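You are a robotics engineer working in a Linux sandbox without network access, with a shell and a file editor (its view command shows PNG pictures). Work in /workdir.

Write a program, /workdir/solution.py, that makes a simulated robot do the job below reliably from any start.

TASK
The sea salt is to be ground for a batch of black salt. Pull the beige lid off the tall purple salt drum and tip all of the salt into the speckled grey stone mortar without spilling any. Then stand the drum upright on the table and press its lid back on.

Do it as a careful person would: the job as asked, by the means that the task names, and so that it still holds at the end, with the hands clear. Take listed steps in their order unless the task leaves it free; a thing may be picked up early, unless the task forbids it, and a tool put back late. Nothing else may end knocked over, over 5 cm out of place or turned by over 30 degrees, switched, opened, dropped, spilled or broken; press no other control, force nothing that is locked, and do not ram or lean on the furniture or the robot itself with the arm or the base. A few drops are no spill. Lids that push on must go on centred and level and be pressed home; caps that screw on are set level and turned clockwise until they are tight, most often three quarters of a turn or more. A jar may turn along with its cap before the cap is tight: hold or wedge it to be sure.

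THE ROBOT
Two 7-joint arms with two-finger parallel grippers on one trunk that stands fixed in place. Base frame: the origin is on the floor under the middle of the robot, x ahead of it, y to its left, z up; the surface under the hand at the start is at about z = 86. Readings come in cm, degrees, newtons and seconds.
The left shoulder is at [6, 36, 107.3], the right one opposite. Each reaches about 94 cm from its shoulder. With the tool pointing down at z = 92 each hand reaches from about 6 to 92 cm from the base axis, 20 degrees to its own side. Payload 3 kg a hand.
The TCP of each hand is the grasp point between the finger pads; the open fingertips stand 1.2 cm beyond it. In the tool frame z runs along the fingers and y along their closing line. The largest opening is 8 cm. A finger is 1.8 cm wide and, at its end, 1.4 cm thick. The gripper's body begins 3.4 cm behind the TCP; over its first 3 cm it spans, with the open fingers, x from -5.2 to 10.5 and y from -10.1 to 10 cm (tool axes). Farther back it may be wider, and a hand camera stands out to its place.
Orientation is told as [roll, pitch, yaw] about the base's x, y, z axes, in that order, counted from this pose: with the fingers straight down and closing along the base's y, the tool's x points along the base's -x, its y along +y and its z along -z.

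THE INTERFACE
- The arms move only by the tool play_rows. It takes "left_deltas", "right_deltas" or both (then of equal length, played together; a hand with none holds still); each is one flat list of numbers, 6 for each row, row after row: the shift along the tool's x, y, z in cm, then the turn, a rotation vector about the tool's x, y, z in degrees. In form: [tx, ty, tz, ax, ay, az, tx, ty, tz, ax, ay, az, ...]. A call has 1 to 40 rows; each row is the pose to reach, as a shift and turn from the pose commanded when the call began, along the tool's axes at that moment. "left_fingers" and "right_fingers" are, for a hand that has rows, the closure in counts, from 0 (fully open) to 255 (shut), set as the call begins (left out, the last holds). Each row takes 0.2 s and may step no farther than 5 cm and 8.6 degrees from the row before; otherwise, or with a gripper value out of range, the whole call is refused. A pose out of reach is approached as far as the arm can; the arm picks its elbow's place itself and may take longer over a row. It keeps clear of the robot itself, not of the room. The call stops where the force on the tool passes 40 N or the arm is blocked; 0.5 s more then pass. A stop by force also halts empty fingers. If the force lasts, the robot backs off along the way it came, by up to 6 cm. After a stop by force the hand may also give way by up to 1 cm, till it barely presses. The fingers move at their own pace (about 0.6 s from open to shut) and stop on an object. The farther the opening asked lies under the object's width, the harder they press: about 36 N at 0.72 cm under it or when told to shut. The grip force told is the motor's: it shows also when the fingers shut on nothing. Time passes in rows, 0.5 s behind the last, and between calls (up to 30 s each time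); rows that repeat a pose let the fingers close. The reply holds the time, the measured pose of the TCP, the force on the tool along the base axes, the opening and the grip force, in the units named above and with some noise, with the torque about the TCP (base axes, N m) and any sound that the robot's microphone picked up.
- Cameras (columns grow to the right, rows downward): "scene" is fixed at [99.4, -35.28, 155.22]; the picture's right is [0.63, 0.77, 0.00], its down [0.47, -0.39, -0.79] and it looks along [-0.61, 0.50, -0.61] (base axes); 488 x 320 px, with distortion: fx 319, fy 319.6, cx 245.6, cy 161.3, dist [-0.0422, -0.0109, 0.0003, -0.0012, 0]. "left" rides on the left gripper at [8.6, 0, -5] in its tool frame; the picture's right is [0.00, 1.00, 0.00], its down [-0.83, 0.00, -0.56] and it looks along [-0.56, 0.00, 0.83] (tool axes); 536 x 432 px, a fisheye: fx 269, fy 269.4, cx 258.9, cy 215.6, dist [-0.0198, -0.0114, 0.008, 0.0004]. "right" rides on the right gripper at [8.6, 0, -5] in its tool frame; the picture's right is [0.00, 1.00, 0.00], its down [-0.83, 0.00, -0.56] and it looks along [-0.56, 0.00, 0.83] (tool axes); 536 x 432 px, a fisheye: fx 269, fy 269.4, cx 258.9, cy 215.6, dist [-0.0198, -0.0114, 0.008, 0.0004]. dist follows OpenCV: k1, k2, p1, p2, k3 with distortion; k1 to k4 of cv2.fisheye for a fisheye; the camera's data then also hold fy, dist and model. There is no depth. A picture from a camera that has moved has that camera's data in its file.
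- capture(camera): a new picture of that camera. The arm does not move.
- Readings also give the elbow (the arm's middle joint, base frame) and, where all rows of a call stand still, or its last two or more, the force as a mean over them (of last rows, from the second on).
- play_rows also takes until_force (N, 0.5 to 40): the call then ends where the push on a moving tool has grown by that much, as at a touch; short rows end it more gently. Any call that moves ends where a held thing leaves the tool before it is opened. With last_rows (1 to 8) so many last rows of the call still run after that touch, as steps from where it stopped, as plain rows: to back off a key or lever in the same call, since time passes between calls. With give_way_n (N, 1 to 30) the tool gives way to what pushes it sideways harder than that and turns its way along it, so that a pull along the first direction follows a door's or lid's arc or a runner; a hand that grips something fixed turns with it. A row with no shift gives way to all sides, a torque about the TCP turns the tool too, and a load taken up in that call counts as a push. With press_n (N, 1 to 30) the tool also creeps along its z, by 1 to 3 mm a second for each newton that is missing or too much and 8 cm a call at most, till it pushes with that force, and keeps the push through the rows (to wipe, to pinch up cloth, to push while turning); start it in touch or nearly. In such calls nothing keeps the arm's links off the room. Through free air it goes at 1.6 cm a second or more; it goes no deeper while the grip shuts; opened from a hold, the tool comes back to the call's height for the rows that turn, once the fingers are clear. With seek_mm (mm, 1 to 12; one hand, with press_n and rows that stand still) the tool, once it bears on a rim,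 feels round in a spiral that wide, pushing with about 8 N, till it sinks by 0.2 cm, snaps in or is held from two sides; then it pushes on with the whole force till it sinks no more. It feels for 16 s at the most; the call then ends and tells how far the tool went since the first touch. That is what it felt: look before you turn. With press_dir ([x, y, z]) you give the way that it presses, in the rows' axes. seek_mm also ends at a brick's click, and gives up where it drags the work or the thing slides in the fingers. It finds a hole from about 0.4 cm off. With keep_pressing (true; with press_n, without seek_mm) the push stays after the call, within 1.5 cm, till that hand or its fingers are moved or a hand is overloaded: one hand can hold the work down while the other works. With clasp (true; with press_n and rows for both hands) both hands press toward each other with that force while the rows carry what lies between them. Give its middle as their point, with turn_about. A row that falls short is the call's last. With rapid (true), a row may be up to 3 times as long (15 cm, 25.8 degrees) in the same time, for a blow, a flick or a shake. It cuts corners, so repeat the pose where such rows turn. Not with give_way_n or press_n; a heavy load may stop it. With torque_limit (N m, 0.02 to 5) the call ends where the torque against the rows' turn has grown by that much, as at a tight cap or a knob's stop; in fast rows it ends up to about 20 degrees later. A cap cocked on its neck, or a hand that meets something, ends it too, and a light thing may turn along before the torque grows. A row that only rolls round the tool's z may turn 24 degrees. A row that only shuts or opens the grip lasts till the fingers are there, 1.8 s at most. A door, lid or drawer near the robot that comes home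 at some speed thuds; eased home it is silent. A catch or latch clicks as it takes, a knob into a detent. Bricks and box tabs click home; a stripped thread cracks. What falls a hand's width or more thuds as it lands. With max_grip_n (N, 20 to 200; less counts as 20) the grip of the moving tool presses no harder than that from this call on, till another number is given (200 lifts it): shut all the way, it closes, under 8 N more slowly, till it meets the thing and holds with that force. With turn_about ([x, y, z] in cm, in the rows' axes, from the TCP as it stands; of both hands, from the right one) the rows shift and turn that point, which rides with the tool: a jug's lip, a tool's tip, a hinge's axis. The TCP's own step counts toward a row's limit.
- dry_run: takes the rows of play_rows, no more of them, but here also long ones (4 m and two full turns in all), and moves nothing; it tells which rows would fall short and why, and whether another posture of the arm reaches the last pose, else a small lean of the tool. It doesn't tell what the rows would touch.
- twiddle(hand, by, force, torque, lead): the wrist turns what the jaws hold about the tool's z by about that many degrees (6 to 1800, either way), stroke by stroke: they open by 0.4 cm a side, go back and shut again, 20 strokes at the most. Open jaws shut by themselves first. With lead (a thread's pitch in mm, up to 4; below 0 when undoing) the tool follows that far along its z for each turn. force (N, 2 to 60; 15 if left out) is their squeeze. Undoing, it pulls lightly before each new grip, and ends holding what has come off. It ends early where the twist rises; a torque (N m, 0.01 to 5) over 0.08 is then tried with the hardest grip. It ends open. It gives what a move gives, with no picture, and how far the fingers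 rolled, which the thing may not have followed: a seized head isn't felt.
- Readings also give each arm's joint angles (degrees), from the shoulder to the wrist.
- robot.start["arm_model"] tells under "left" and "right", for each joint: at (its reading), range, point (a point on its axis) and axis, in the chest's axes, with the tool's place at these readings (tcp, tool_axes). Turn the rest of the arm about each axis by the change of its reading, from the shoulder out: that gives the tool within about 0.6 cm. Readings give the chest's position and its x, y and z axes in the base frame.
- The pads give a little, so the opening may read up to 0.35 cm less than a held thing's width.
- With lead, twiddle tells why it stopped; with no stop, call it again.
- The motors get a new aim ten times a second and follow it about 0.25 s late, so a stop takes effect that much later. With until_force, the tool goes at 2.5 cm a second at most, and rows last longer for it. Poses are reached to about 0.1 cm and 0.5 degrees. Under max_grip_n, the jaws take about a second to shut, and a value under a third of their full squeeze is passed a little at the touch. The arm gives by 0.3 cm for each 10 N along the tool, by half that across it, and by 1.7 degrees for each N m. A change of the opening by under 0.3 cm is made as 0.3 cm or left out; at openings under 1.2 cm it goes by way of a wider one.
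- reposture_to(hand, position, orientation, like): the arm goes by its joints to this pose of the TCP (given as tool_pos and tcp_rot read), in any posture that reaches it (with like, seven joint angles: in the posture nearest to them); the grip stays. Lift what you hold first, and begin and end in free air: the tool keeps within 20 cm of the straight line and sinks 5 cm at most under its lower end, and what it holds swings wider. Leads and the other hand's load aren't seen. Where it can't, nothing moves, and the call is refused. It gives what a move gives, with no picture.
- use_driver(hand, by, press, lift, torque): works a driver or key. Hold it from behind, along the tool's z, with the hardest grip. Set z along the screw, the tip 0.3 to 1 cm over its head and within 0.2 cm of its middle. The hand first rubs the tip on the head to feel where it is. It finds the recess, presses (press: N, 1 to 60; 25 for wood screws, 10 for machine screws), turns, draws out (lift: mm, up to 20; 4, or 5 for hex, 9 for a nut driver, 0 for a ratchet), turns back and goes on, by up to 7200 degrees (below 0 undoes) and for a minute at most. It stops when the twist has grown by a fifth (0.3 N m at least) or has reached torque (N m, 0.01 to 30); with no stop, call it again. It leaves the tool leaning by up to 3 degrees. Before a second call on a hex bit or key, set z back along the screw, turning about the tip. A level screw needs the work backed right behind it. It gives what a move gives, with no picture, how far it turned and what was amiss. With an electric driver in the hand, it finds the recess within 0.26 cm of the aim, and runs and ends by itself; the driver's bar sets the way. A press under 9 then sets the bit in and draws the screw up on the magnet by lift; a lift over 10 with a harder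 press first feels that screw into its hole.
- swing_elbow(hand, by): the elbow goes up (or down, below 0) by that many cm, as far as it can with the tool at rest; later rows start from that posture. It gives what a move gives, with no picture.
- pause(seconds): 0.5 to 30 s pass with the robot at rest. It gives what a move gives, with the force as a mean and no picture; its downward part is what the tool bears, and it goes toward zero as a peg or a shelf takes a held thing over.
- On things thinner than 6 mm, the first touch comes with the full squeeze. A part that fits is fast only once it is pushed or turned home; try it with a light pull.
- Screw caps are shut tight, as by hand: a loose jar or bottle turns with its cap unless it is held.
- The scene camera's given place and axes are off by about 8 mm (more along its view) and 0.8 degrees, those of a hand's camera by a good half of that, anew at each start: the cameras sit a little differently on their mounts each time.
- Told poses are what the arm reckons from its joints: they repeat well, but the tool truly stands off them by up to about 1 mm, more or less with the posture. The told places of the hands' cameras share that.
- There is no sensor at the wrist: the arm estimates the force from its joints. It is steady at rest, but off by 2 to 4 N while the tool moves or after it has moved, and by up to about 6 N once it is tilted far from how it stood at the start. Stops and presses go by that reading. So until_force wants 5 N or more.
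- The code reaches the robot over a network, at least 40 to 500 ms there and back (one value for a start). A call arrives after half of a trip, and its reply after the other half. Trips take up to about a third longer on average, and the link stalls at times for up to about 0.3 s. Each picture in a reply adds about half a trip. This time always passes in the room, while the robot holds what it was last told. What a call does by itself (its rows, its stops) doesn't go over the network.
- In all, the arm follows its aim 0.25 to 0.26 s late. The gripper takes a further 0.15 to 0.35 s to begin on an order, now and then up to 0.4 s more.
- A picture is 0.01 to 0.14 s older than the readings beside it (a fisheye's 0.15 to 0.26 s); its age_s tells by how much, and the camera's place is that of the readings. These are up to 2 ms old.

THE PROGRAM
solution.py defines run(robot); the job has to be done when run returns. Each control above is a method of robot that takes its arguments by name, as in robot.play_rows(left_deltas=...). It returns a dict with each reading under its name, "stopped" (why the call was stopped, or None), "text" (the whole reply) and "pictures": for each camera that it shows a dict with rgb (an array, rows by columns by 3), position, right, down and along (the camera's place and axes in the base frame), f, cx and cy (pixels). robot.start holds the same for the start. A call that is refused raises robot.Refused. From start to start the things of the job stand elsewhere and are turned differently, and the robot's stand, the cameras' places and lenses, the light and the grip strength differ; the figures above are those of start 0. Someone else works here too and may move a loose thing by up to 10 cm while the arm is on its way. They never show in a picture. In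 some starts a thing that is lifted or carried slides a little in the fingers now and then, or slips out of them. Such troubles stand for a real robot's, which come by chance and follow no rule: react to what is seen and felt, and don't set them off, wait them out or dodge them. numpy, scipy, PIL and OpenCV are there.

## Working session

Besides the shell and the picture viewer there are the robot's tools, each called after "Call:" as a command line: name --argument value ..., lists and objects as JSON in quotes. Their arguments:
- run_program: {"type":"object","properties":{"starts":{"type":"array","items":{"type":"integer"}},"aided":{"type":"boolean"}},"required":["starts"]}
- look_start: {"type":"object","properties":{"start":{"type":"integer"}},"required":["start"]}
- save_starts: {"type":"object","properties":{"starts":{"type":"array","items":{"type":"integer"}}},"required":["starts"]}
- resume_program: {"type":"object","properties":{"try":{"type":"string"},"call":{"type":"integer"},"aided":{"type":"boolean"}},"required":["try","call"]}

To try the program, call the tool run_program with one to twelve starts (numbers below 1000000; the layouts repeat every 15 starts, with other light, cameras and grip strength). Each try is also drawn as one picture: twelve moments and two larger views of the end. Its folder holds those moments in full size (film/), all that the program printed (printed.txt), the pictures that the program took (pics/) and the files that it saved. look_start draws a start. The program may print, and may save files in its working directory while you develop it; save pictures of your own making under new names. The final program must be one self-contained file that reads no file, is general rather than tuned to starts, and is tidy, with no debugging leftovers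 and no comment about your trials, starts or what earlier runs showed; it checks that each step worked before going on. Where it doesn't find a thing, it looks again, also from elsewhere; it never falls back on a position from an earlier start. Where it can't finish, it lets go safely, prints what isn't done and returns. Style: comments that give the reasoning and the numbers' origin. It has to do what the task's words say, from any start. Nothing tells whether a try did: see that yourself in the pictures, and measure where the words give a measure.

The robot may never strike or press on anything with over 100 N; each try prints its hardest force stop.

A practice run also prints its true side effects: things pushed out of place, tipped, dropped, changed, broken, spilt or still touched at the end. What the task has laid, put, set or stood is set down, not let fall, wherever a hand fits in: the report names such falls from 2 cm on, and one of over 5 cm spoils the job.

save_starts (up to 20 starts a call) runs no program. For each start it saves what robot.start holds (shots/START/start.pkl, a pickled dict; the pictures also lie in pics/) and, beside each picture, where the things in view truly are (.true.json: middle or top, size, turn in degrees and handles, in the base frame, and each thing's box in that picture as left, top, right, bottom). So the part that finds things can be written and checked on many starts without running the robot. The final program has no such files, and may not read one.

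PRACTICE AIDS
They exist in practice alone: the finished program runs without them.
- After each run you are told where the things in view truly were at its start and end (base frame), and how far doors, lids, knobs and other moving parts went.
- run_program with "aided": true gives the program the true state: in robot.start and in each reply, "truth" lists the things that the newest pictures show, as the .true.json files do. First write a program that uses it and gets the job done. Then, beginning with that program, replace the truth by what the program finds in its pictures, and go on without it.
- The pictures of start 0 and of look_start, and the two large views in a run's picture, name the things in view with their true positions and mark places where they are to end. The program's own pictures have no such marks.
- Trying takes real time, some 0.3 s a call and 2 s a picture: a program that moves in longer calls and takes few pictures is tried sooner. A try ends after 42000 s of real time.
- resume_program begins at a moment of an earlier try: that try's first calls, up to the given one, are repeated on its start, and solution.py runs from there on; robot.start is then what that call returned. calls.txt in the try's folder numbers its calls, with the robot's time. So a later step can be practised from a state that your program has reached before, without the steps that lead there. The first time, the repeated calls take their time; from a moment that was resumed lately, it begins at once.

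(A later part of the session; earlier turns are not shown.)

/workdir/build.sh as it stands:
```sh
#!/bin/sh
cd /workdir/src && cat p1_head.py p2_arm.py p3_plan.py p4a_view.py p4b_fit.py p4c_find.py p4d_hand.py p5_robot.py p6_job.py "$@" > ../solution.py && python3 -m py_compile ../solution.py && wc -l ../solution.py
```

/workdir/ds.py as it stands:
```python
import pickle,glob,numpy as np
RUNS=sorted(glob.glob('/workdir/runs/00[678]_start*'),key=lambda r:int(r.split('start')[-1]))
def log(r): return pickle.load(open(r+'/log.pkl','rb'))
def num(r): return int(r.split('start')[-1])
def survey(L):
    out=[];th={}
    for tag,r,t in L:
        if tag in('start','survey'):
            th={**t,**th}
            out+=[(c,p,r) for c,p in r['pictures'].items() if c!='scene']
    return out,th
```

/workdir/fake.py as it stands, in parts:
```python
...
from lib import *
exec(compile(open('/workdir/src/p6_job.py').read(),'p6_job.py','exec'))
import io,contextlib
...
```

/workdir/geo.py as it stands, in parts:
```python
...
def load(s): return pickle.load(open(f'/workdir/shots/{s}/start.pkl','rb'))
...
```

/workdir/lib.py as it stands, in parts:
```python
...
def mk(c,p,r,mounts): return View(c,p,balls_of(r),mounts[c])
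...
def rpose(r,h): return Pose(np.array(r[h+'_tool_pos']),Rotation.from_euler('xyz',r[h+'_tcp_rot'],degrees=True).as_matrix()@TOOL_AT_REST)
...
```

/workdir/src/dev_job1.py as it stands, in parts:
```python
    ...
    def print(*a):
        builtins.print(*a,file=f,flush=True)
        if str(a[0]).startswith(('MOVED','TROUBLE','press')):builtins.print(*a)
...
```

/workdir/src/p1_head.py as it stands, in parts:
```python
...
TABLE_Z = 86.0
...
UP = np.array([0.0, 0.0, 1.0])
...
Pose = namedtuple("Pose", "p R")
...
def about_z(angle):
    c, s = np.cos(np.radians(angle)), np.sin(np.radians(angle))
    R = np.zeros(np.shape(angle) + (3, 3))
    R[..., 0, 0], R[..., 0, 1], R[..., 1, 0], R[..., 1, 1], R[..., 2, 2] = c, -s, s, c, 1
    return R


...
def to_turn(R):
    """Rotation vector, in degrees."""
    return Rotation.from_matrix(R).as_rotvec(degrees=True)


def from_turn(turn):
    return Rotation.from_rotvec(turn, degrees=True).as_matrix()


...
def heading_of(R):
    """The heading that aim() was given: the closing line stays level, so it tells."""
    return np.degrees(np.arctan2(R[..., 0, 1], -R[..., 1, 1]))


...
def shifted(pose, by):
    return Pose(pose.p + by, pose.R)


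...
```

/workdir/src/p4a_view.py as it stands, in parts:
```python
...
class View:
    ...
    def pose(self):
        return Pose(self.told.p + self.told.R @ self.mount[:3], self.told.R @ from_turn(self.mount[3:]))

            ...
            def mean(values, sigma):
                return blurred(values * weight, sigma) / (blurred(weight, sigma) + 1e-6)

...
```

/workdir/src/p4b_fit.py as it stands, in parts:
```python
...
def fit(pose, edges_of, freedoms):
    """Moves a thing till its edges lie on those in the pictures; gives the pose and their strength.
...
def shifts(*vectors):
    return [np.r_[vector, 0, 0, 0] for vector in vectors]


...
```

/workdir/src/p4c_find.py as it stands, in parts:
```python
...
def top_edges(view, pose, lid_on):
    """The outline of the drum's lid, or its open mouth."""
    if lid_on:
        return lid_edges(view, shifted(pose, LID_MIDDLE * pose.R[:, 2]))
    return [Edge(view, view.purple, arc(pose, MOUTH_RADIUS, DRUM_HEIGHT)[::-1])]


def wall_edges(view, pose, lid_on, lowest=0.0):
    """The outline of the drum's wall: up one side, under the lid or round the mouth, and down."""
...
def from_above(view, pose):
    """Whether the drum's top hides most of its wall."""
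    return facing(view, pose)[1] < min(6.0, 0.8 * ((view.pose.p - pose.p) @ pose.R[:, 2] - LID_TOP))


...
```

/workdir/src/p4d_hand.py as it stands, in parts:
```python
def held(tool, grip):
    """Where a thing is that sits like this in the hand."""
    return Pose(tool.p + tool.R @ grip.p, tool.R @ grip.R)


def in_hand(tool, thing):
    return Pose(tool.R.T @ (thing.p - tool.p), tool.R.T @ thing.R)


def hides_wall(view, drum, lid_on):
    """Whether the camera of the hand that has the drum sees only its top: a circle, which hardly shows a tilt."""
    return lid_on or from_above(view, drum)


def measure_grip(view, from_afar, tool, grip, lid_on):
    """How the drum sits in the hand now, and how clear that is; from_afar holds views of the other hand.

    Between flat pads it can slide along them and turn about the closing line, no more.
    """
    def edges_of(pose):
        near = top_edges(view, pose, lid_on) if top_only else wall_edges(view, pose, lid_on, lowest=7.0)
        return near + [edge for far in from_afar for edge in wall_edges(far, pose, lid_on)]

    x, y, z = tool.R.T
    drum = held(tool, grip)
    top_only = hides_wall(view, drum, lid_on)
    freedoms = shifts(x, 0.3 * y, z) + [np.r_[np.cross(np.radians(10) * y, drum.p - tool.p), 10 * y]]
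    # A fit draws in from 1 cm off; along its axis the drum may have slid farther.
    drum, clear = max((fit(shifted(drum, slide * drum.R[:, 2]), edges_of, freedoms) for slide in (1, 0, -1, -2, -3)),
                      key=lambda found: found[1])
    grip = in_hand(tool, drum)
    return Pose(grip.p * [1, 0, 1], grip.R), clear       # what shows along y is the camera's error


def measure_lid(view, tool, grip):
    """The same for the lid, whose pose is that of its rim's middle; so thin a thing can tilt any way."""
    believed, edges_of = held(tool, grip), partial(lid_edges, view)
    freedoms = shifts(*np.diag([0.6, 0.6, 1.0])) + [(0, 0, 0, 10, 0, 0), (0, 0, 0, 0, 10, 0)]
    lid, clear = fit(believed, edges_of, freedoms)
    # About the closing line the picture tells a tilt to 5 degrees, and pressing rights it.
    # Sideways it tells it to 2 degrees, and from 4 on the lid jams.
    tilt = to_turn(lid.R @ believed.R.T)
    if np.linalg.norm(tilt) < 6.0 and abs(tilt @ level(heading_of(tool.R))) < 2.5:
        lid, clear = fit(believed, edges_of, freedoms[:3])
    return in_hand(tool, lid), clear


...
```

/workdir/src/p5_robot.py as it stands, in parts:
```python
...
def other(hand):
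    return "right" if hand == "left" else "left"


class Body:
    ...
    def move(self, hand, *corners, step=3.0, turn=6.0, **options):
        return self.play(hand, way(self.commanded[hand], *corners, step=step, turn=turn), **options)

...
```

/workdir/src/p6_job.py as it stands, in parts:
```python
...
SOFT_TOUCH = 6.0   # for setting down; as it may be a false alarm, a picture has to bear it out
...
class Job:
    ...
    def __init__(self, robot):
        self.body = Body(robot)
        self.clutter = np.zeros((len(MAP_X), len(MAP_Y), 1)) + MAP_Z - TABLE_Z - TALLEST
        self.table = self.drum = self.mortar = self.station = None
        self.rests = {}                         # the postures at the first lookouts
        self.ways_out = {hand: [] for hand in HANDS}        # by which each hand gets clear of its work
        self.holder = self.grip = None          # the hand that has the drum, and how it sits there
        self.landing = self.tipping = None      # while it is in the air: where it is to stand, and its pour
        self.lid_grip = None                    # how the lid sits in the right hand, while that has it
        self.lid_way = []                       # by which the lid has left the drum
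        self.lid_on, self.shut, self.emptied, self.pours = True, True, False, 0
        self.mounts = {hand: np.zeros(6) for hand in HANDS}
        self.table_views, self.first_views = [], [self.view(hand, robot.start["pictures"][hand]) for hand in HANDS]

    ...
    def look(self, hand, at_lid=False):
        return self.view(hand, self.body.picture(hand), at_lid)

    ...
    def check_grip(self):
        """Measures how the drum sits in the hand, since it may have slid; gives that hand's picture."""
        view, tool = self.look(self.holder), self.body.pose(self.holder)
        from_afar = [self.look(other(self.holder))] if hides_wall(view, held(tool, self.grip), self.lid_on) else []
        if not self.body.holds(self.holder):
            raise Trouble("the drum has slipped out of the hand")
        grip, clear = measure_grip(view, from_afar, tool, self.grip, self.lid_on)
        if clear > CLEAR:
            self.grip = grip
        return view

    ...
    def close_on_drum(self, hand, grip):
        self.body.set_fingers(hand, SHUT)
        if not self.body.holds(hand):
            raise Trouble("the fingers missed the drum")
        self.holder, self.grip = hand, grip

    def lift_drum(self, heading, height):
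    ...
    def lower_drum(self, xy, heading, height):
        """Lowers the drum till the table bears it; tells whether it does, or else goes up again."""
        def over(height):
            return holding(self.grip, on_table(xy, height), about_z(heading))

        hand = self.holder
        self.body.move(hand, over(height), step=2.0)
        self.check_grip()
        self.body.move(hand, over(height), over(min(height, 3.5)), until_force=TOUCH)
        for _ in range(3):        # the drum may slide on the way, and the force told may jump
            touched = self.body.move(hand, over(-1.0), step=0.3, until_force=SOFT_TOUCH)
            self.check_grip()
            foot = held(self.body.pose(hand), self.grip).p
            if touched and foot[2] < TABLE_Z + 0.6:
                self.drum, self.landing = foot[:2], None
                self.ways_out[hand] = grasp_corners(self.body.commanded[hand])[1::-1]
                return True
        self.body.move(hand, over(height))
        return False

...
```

View /workdir/v.png

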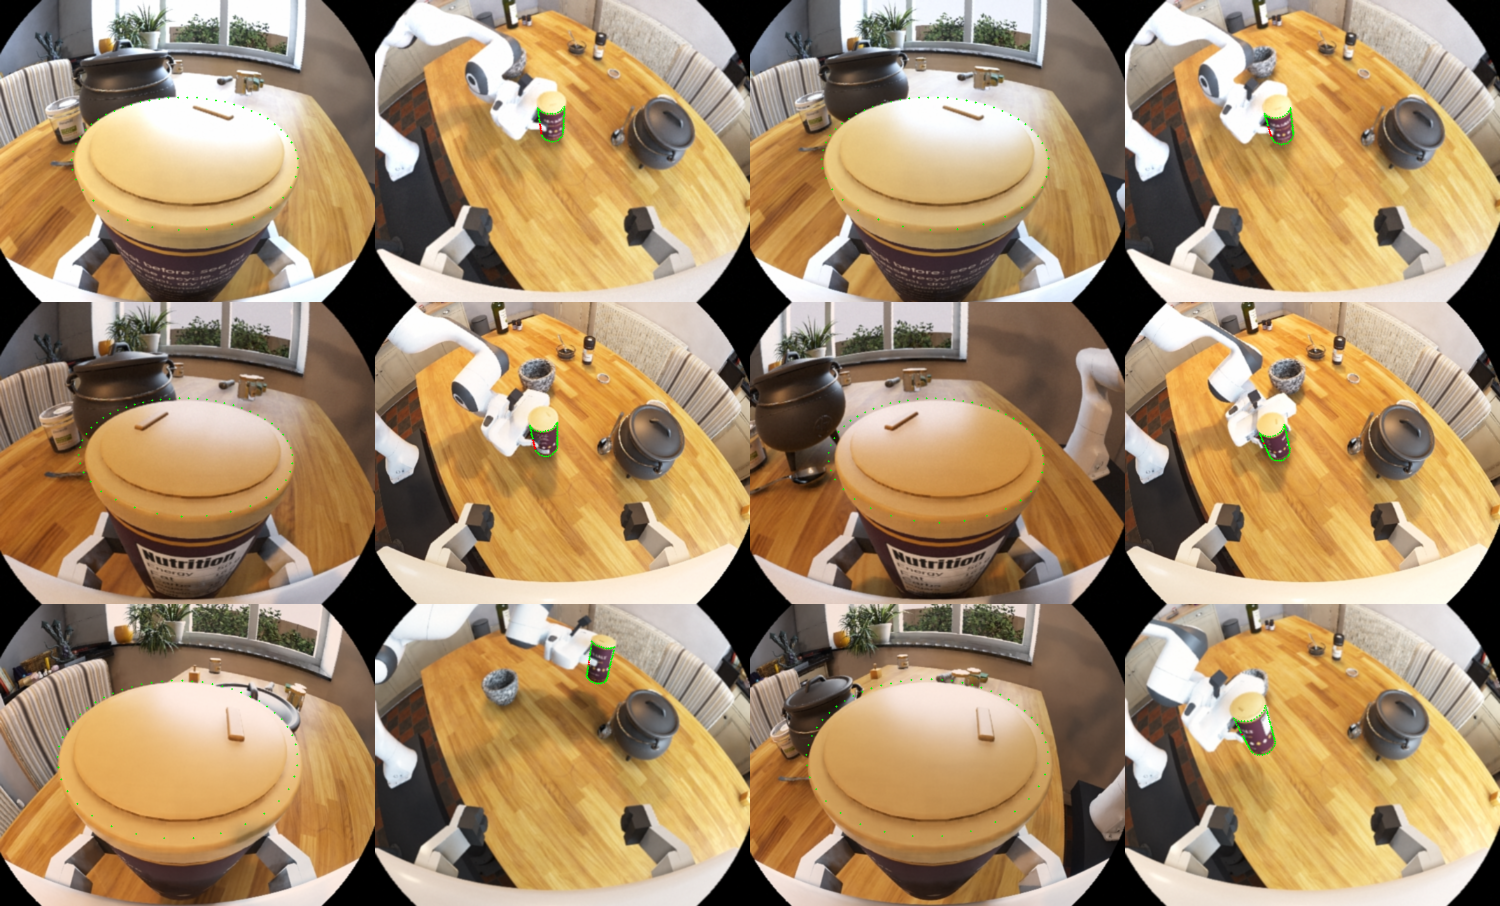

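```bash
cd /workdir && cat > c34.py <<'E'
from lib import *
rng=np.random.default_rng(0);res={}
for run,k,r,r2,t,m in pickle.load(open('grips.pkl','rb')):
    a=np.array(t['salt drum']['centre']);n=np.array(t['salt drum lid']['centre'])-a;n/=np.linalg.norm(n);P=Pose(a-6.8*n,from_turn(np.degrees(np.cross(UP,n))))
    hold='left' if 5.8<r['left_finger_gap']<7.4 else 'right'
    V={'left':mk('left',r['pictures']['left'],r,m),'right':mk('right',r2['pictures']['right'],r2,m)};near,far=V[hold],V[other(hold)];T=rpose(r,hold);x,y,z=T.R.T
    H=about_z(heading_of(T.R))
    for trial in range(2):
        tilt=trial*rng.uniform(-12,12);Rt=from_turn(tilt*y)
        G=Pose(T.p+Rt@(P.p-T.p)+trial*(rng.uniform(0,3)*UP+rng.uniform(-.7,.7)*H[:,0]),Rt@P.R)
        F=shifts(x,.3*y,z)+[np.r_[np.cross(np.radians(10)*y,G.p-T.p),10*y]]
        ef=lambda p:wall_edges(far,p,True)
        best=lambda e,F=F:max((fit(shifted(G,s*G.R[:,2]),e,F) for s in(1,0,-1,-2,-3)),key=lambda f:f[1])
        A=best(ef);out={'A':A}
        out['B']=fit(A[0],lambda p:ef(p)+top_edges(near,p,True),.3*np.array(F))
        out['C']=best(lambda p:ef(p)+(top_edges(near,p,True) if from_above(near,G) else []))
        out['D']=best(lambda p:ef(p)+(top_edges(near,p,True) if from_above(near,G) else wall_edges(near,p,True,7.0)))
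        for key,(p,c) in out.items():
            e=H.T@(p.p-P.p);row=[e[0],e[2],to_turn(p.R@P.R.T)@y,c];res.setdefault(key,[]).append(row)
            if abs(e[0])>1 or abs(e[2])>.5 or abs(row[2])>5: print(run[-2:],k,trial,key,from_above(near,G),np.array(row))
for key,R in res.items():
    R=np.array(R);print(key,R.mean(0),R.std(0),np.abs(R).max(0),R[:,3].min())
E
time python3 c34.py
```

```text
72 8 0 A False [-0.25 -0.85 -0.67  0.82]
72 8 0 B False [-0.16 -0.86  0.31  0.59]
72 8 0 C False [-0.25 -0.85 -0.67  0.82]
72 8 1 A False [-0.37 -1.11 -0.63  0.82]
72 8 1 B False [-0.29 -0.88 -0.22  0.59]
72 8 1 C False [-0.37 -1.11 -0.63  0.82]
72 10 0 A False [-1.39 -0.98 -2.14  0.82]
72 10 0 B False [-1.19 -0.62 -2.75  0.62]
72 10 0 C False [-1.39 -0.98 -2.14  0.82]
72 10 1 A False [-1.07 -0.75 -2.2   0.82]
72 10 1 B False [-0.93 -0.63 -1.55  0.61]
72 10 1 C False [-1.07 -0.75 -2.2   0.82]
72 12 0 A False [-0.89 -0.69 -2.14  0.78]
72 12 0 B False [-0.64 -0.55  0.08  0.58]
72 12 0 C False [-0.89 -0.69 -2.14  0.78]
72 12 1 A False [-0.95 -0.79 -2.31  0.78]
72 12 1 B False [-0.87 -0.67 -1.66  0.56]
72 12 1 C False [-0.95 -0.79 -2.31  0.78]
73 8 0 A True [ 0.31 -0.87  0.55  0.75]
73 8 1 A True [ 0.21 -0.64  0.48  0.75]
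73 10 0 A True [-0.8  -2.98 -0.37  0.75]
73 10 0 B True [-0.7  -2.94 -0.01  0.56]
73 10 1 A False [-0.65 -2.71  0.16  0.75]
73 10 1 B False [-0.69 -2.77  0.1   0.55]
73 10 1 C False [-0.65 -2.71  0.16  0.75]
73 10 1 D False [-0.19 -0.7  -0.79  0.42]
73 12 0 A True [-0.59 -2.68 -0.24  0.71]
73 12 0 B True [-0.47 -2.26  0.01  0.53]
73 12 1 A False [-0.57 -2.57 -0.16  0.71]
73 12 1 B False [-0.58 -2.78  0.11  0.54]
73 12 1 C False [-0.57 -2.57 -0.16  0.71]
73 12 1 D False [-0.11 -0.79 -0.48  0.4 ]
74 8 0 A False [-0.37 -1.43 -0.81  0.75]
74 8 0 B False [-0.43 -1.69 -0.58  0.5 ]
74 8 0 C False [-0.37 -1.43 -0.81  0.75]
74 8 1 A False [-0.32 -1.31 -0.59  0.75]
74 8 1 B False [-0.23 -1.06 -0.55  0.5 ]
74 8 1 C False [-0.32 -1.31 -0.59  0.75]
74 10 0 A False [-0.4  -1.55 -0.09  0.78]
74 10 0 B False [-0.4  -1.57  0.42  0.52]
74 10 0 C False [-0.4  -1.55 -0.09  0.78]
74 10 1 A False [-0.25 -0.85 -0.62  0.78]
74 10 1 B False [-0.12 -0.66  0.1   0.55]
74 10 1 C False [-0.25 -0.85 -0.62  0.78]
74 12 0 A False [-0.26 -1.14 -0.57  0.74]
74 12 0 B False [ 0.07 -0.56  0.29  0.54]
74 12 0 C False [-0.26 -1.14 -0.57  0.74]
74 12 1 A False [-0.14 -0.91 -0.39  0.74]
74 12 1 B False [ 0.07 -0.55  0.35  0.54]
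74 12 1 C False [-0.14 -0.91 -0.39  0.74]
74 14 0 A False [-0.45 -2.04  0.71  0.74]
74 14 0 B False [-0.57 -2.13  0.11  0.52]
74 14 0 C False [-0.45 -2.04  0.71  0.74]
74 14 1 A False [-0.37 -1.57 -0.07  0.74]
74 14 1 B False [-0.34 -1.55  0.61  0.51]
74 14 1 C False [-0.37 -1.57 -0.07  0.74]
75 8 0 A False [ 0.05 -0.95 -0.92  0.6 ]
75 8 0 C False [ 0.05 -0.95 -0.92  0.6 ]
75 8 1 A False [ 0.22 -1.23 -1.18  0.6 ]
75 8 1 B False [ 0.14 -0.54  1.23  0.44]
75 8 1 C False [ 0.22 -1.23 -1.18  0.6 ]
75 10 0 A False [ 0.35 -1.4  -0.04  0.63]
75 10 0 B False [ 0.61 -1.64  0.83  0.39]
75 10 0 C False [ 0.35 -1.4  -0.04  0.63]
75 10 1 A False [ 0.37 -1.28  0.11  0.63]
75 10 1 B False [ 0.5  -0.89  1.84  0.4 ]
75 10 1 C False [ 0.37 -1.28  0.11  0.63]
75 12 0 A False [ 0.61 -1.41  1.98  0.53]
75 12 0 B False [ 0.04 -1.38 -1.16  0.34]
75 12 0 C False [ 0.61 -1.41  1.98  0.53]
75 12 1 A False [ 0.46 -1.32  1.12  0.53]
75 12 1 B False [-0.05 -1.38 -1.43  0.34]
75 12 1 C False [ 0.46 -1.32  1.12  0.53]
76 8 0 A False [-1.11 -1.49 -0.72  0.74]
76 8 0 B False [-1.4  -1.95 -0.1   0.56]
76 8 0 C False [-1.11 -1.49 -0.72  0.74]
76 8 1 A False [-1.21 -1.5  -1.56  0.72]
76 8 1 B False [-1.4  -1.95 -0.06  0.57]
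76 8 1 C False [-1.21 -1.5  -1.56  0.72]
76 10 0 A False [-1.21 -1.12 -2.26  0.73]
76 10 0 B False [-1.09 -0.87 -2.72  0.49]
76 10 0 C False [-1.21 -1.12 -2.26  0.73]
76 10 1 A False [-1.17 -1.15 -2.26  0.73]
76 10 1 B False [-0.97 -0.72 -2.81  0.5 ]
76 10 1 C False [-1.17 -1.15 -2.26  0.73]
76 12 0 A False [-1.47 -1.71 -0.81  0.7 ]
76 12 0 B False [-1.68 -1.89 -1.18  0.56]
76 12 0 C False [-1.47 -1.71 -0.81  0.7 ]
76 12 1 A False [-1.33 -1.42 -1.77  0.69]
76 12 1 B False [-1.56 -1.92 -0.77  0.56]
76 12 1 C False [-1.33 -1.42 -1.77  0.69]
77 8 0 A False [-0.16 -0.77 -0.39  0.76]
77 8 0 B False [-0.18 -1.23  0.88  0.58]
77 8 0 C False [-0.16 -0.77 -0.39  0.76]
77 10 0 A False [-0.45 -0.54 -2.13  0.76]
77 10 0 B False [-0.56 -0.79 -2.1   0.57]
77 10 0 C False [-0.45 -0.54 -2.13  0.76]
77 12 0 A False [-0.3  -0.53 -1.48  0.76]
77 12 0 B False [-0.5  -0.75 -1.68  0.57]
77 12 0 C False [-0.3  -0.53 -1.48  0.76]
77 14 0 A False [-0.31 -0.53 -1.48  0.77]
77 14 0 B False [-0.4  -0.84 -1.11  0.57]
77 14 0 C False [-0.31 -0.53 -1.48  0.77]
77 14 1 A False [ 0.03  0.53 -2.79  0.76]
77 14 1 C False [ 0.03  0.53 -2.79  0.76]
78 8 0 A False [-0.46 -1.84 -0.26  0.75]
78 8 0 B False [-0.45 -1.84 -0.12  0.53]
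78 8 0 C False [-0.46 -1.84 -0.26  0.75]
78 8 1 A False [-0.44 -1.55 -0.59  0.75]
78 8 1 B False [-0.34 -1.3  -0.34  0.51]
78 8 1 C False [-0.44 -1.55 -0.59  0.75]
78 10 0 A False [-0.72 -1.52 -0.72  0.8 ]
78 10 0 B False [-0.67 -1.27 -0.61  0.55]
78 10 0 C False [-0.72 -1.52 -0.72  0.8 ]
78 10 1 A False [-0.8  -1.7  -0.47  0.8 ]
78 10 1 B False [-0.67 -1.29 -0.7   0.56]
78 10 1 C False [-0.8  -1.7  -0.47  0.8 ]
78 12 0 A False [-0.79 -1.21 -2.02  0.76]
78 12 0 B False [-0.71 -1.03 -1.67  0.55]
78 12 0 C False [-0.79 -1.21 -2.02  0.76]
78 12 1 A False [-0.82 -1.21 -2.19  0.76]
78 12 1 B False [-0.68 -1.02 -1.57  0.55]
78 12 1 C False [-0.82 -1.21 -2.19  0.76]
79 8 0 A True [ 0.59 -0.64 -0.04  0.77]
79 8 1 B True [ 0.42 -0.58  1.88  0.6 ]
79 10 0 A True [ 0.71 -1.33  0.5   0.74]
79 10 0 B True [ 0.3  -0.65  0.36  0.45]
79 10 1 A True [ 0.51 -1.3  -0.27  0.73]
79 10 1 B True [ 0.42 -0.98  1.93  0.47]
79 12 0 A True [ 0.2  -0.59  0.64  0.67]
79 12 0 B True [ 0.17 -0.55  0.88  0.52]
79 12 1 A True [ 0.22 -0.58  0.65  0.68]
80 8 0 A False [-0.36 -0.8  -0.64  0.77]
80 8 0 B False [-0.35 -0.72  0.33  0.53]
80 8 0 C False [-0.36 -0.8  -0.64  0.77]
80 8 1 A False [-0.4  -0.8  -0.76  0.77]
80 8 1 B False [-0.31 -0.81  0.39  0.53]
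80 8 1 C False [-0.4  -0.8  -0.76  0.77]
80 10 0 A False [-0.63 -1.12 -1.44  0.75]
80 10 0 B False [-0.83 -1.54 -1.37  0.51]
80 10 0 C False [-0.63 -1.12 -1.44  0.75]
80 10 1 A False [-0.58 -1.06 -1.26  0.75]
80 10 1 B False [-0.45 -0.61 -2.27  0.53]
80 10 1 C False [-0.58 -1.06 -1.26  0.75]
81 8 1 A False [-0.44  0.5  -0.15  0.68]
81 8 1 C False [-0.44  0.5  -0.15  0.68]
81 10 0 A False [-0.75  0.61 -2.57  0.61]
81 10 0 C False [-0.75  0.61 -2.57  0.61]
81 10 1 A False [-0.83  0.78 -2.57  0.61]
81 10 1 B False [-0.44  0.95 -0.06  0.52]
81 10 1 C False [-0.83  0.78 -2.57  0.61]
81 12 0 A False [-0.96  0.85 -3.12  0.58]
81 12 0 B False [-0.92  0.78 -2.57  0.52]
81 12 0 C False [-0.96  0.85 -3.12  0.58]
81 12 1 A False [-0.89  0.81 -2.85  0.58]
81 12 1 B False [-0.9   0.78 -2.49  0.52]
81 12 1 C False [-0.89  0.81 -2.85  0.58]
82 8 0 A True [ 1.26 -0.78  1.1   0.77]
82 8 0 B True [ 1.07 -0.41  1.48  0.49]
82 8 1 A True [ 1.23 -0.78  1.17  0.77]
82 10 1 A True [-0.    0.85  0.71  0.72]
82 12 0 A True [ 0.6  -1.76  0.03  0.7 ]
82 12 0 B True [ 0.35 -1.05  0.73  0.38]
82 12 1 A True [ 0.69 -1.86 -0.15  0.7 ]
82 12 1 B True [ 0.51 -1.23  1.64  0.38]
86 8 0 A False [ 1.44 -0.75  2.67  0.74]
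86 8 0 B False [ 1.94 -0.17  8.18  0.61]
86 8 0 C False [ 1.44 -0.75  2.67  0.74]
86 8 1 A False [ 1.87 -0.43  5.45  0.72]
86 8 1 C False [ 1.87 -0.43  5.45  0.72]
86 10 0 A False [-0.84 -1.07 -4.63  0.62]
86 10 0 C False [-0.84 -1.07 -4.63  0.62]
86 10 1 A False [-1.13 -0.17 -3.86  0.61]
86 10 1 C False [-1.13 -0.17 -3.86  0.61]
86 12 0 A False [-0.83  0.7  -0.38  0.  ]
86 12 0 C False [-0.83  0.7  -0.38  0.  ]
86 12 1 A False [-0.53  0.53  0.33  0.  ]
86 12 1 C False [-0.53  0.53  0.33  0.  ]
A [-0.26 -0.85 -0.73  0.7 ] [0.66 0.84 1.46 0.13] [1.87 2.98 5.45 0.82] 0.0
B [-0.18 -0.76  0.05  0.55] [0.63 0.81 1.88 0.08] [1.94 2.94 8.18 0.75] 0.33858031034469604
C [-0.32 -0.63 -0.67  0.7 ] [0.57 0.8  1.51 0.13] [1.87 2.71 5.45 0.82] 0.0
D [-0.07 -0.07  0.08  0.64] [0.14 0.2  0.88 0.07] [0.37 0.79 2.56 0.81] 0.39832866191864014
real	1m34.659s
user	3m3.063s
sys	0m4.458s
```

```bash
cd /workdir && python3 - <<'E'
p='src/p4d_hand.py';s=open(p).read()
old=s[s.index('def hides_wall'):s.index('def measure_lid')]
new='''def measure_grip(view, from_afar, tool, grip, lid_on):
    """How the drum sits in the hand now, and how clear that is; from_afar holds views of the other hand.

    Between flat pads it can slide along them and turn about the closing line, no more.
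    """
    x, y, z = tool.R.T
    drum = held(tool, grip)
    near_edges = top_edges if from_above(view, drum) else partial(wall_edges, lowest=7.0)
    freedoms = shifts(x, 0.3 * y, z) + [np.r_[np.cross(np.radians(10) * y, drum.p - tool.p), 10 * y]]

    def edges_of(pose):
        return near_edges(view, pose, lid_on) + [edge for far in from_afar for edge in wall_edges(far, pose, lid_on)]

    # A fit draws in from 1 cm off; along its axis the drum may have slid farther.
    drum, clear = max((fit(shifted(drum, slide * drum.R[:, 2]), edges_of, freedoms) for slide in (1, 0, -1, -2, -3)),
                      key=lambda found: found[1])
    grip = in_hand(tool, drum)
    return Pose(grip.p * [1, 0, 1], grip.R), clear       # what shows along y is the camera's error


'''
s=s.replace(old,new);open(p,'w').write(s)
p='src/p6_job.py';s=open(p).read()
s=s.replace('''        from_afar = [self.look(other(self.holder))] if hides_wall(view, held(tool, self.grip), self.lid_on) else []
''','''        # A lid hides much of the wall from the hand's own camera, and a circle from above hardly shows a tilt.
        from_afar = [self.look(other(self.holder))] if self.lid_on or from_above(view, held(tool, self.grip)) else []
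''')
s=s.replace('''        self.holder = self.grip = None          # the hand that has the drum, and how it sits there
''','''        self.holder = None                      # the hand that has the drum
        self.grip = self.first_grip = None      # how it sits there, and how it did when the fingers shut
''')
s=s.replace("        self.holder, self.grip = hand, grip\n","        self.holder, self.grip, self.first_grip = hand, grip, grip\n")
old=s[s.index("        for _ in range(3):        # the drum may slide"):s.index("                self.drum, self.landing = foot[:2], None")]
new='''        for depth in (1.0, 2.0, 3.0):        # the drum may slide on the way, and the force told may jump
            touched = self.body.move(hand, over(-depth), step=0.3, until_force=SOFT_TOUCH)
            self.check_grip()
            foot = held(self.body.pose(hand), self.grip).p
            # A picture may mislead too: a hand that is still stopped at the last try, as low as
            # it was when it took the drum up, has brought it down on the table.
            if depth == 3.0 and foot[2] > TABLE_Z + 0.6:
                foot = held(self.body.pose(hand), self.first_grip).p
            if touched and foot[2] < TABLE_Z + 0.6:
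'''
s=s.replace(old,new);open(p,'w').write(s)
E
cat > c35.py <<'E'
from lib import *
rng=np.random.default_rng(1);R=[]
for run,k,r,r2,t,m in pickle.load(open('grips.pkl','rb')):
    a=np.array(t['salt drum']['centre']);n=np.array(t['salt drum lid']['centre'])-a
    if abs(np.linalg.norm(n)-6.8)>.3: continue
    n/=np.linalg.norm(n);P=Pose(a-6.8*n,from_turn(np.degrees(np.cross(UP,n))))
    hold='left' if 5.8<r['left_finger_gap']<7.4 else 'right'
    V={'left':mk('left',r['pictures']['left'],r,m),'right':mk('right',r2['pictures']['right'],r2,m)};near,far=V[hold],V[other(hold)];T=rpose(r,hold);x,y,z=T.R.T
    H=about_z(heading_of(T.R))
    for trial in (0,1,1):
        tilt=trial*rng.uniform(-12,12);Rt=from_turn(tilt*y)
        G=Pose(T.p+Rt@(P.p-T.p)+trial*(rng.uniform(0,3)*UP+rng.uniform(-.7,.7)*H[:,0]),Rt@P.R)
        g,c=measure_grip(near,[far],T,in_hand(T,G),True);p=held(T,g)
        e=H.T@(p.p-P.p);row=[e[0],e[2],to_turn(p.R@P.R.T)@y,c];R.append(row)
        if abs(e[0])>.6 or abs(e[2])>.4 or abs(row[2])>3 or c<.42: print(run[-2:],k,trial,from_above(near,G),np.array(row))
R=np.array(R);print(len(R),R.mean(0),R.std(0),np.abs(R).max(0),R[:,3].min())
E
OMP_NUM_THREADS=1 python3 c35.py; grep -n "reposture\|refused" runs/022_start71/detail.txt runs/022_start71/calls.txt | head -30; sed -n 22,30p runs/022_start71/detail.txt | cut -c1-400
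```

```text
80 14 1 False [-1.   -3.16  0.69  0.57]
117 [-0.09 -0.08  0.06  0.65] [0.16 0.33 0.85 0.07] [1.   3.16 2.39 0.81] 0.5399272441864014
runs/022_start71/calls.txt:1:1 1.9 s reposture_to
runs/022_start71/calls.txt:2:2 3.6 s reposture_to
runs/022_start71/calls.txt:5:5 6.4 s reposture_to
runs/022_start71/calls.txt:6:6 8.1 s reposture_to
runs/022_start71/calls.txt:7:7 9.6 s reposture_to
runs/022_start71/calls.txt:10:10 12.2 s reposture_to
runs/022_start71/calls.txt:11:11 13.6 s reposture_to
runs/022_start71/calls.txt:12:12 15.0 s reposture_to
runs/022_start71/calls.txt:13:13 16.4 s reposture_to
runs/022_start71/calls.txt:16:16 19.4 s reposture_to
runs/022_start71/calls.txt:17:17 20.9 s reposture_to
runs/022_start71/calls.txt:20:20 23.9 s reposture_to
runs/022_start71/calls.txt:21:21 25.5 s reposture_to
runs/022_start71/calls.txt:22:22 32.9 s reposture_to
runs/022_start71/calls.txt:23:23 34.5 s reposture_to
runs/022_start71/calls.txt:24:24 36.1 s reposture_to
runs/022_start71/calls.txt:25:25 37.8 s reposture_to
runs/022_start71/calls.txt:26:26 39.4 s reposture_to
runs/022_start71/calls.txt:49:49 87.9 s reposture_to
runs/022_start71/calls.txt:52:52 90.7 s reposture_to
runs/022_start71/calls.txt:53:53 92.2 s reposture_to
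runs/022_start71/calls.txt:54:54 93.7 s reposture_to
runs/022_start71/calls.txt:55:55 95.1 s reposture_to
runs/022_start71/calls.txt:56:56 96.5 s reposture_to
runs/022_start71/calls.txt:57:57 97.9 s reposture_to
runs/022_start71/calls.txt:60:60 100.7 s reposture_to
runs/022_start71/calls.txt:61:61 102.3 s reposture_to
runs/022_start71/calls.txt:64:64 105.2 s reposture_to
runs/022_start71/calls.txt:65:65 106.9 s reposture_to
runs/022_start71/calls.txt:68:68 110.0 s reposture_to
  81.5 do_round/take_drum/fetch_drum/stand_drum/lower_drum/check_grip measure_grip 0.3s (P[-15.09  -0.     4.37]r[-145.69   -0.   -105.71] 0.077)
  89.0 #11 do_round/survey [right] drum [49.1, -1.8, 92.8] 0 lid [49.1, -1.8, 99.6] 0 mortar [59.2, 23.5, 90.5] 0 gaps 7.99 7.99
  99.0 #12 do_round/survey [left] drum [49.1, -1.8, 92.8] 0 lid [49.1, -1.8, 99.6] 0 mortar [59.2, 23.5, 90.5] 0 gaps 7.99 7.99
 103.4 #13 do_round/survey [left] drum [49.1, -1.8, 92.8] 0 lid [49.1, -1.8, 99.6] 0 mortar [59.2, 23.5, 90.5] 0 gaps 7.99 7.99
 108.0 #14 do_round/survey [right] drum [49.1, -1.8, 92.8] 0 lid [49.1, -1.8, 99.6] 0 mortar [59.2, 23.5, 90.5] 0 gaps 7.99 7.99
 111.7 do_round/survey calibrate 1.4s None
 111.7 do_round/survey locate 0.4s ([49.17 -1.83] 0.736 0.766)
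 111.7 do_round/survey locate 0.6s ([59.01 23.34] 0.848 0.934)
 111.7 do_round/take_drum/stations plan_stations 0.3s (([49.17 -1.83] -65.000 P[-8.   -0.    0.25]r[-127.28   -0.   -127.28] [ 70.26 -19.28 -44.28 154.54 131.58  52.14  18.07] [  1.68   0.58   7.05 109.41  33.66  82.58  65.49]))
```

```bash
cd /workdir && ./build.sh dev_log.py
```

```text
1695 ../solution.py
```

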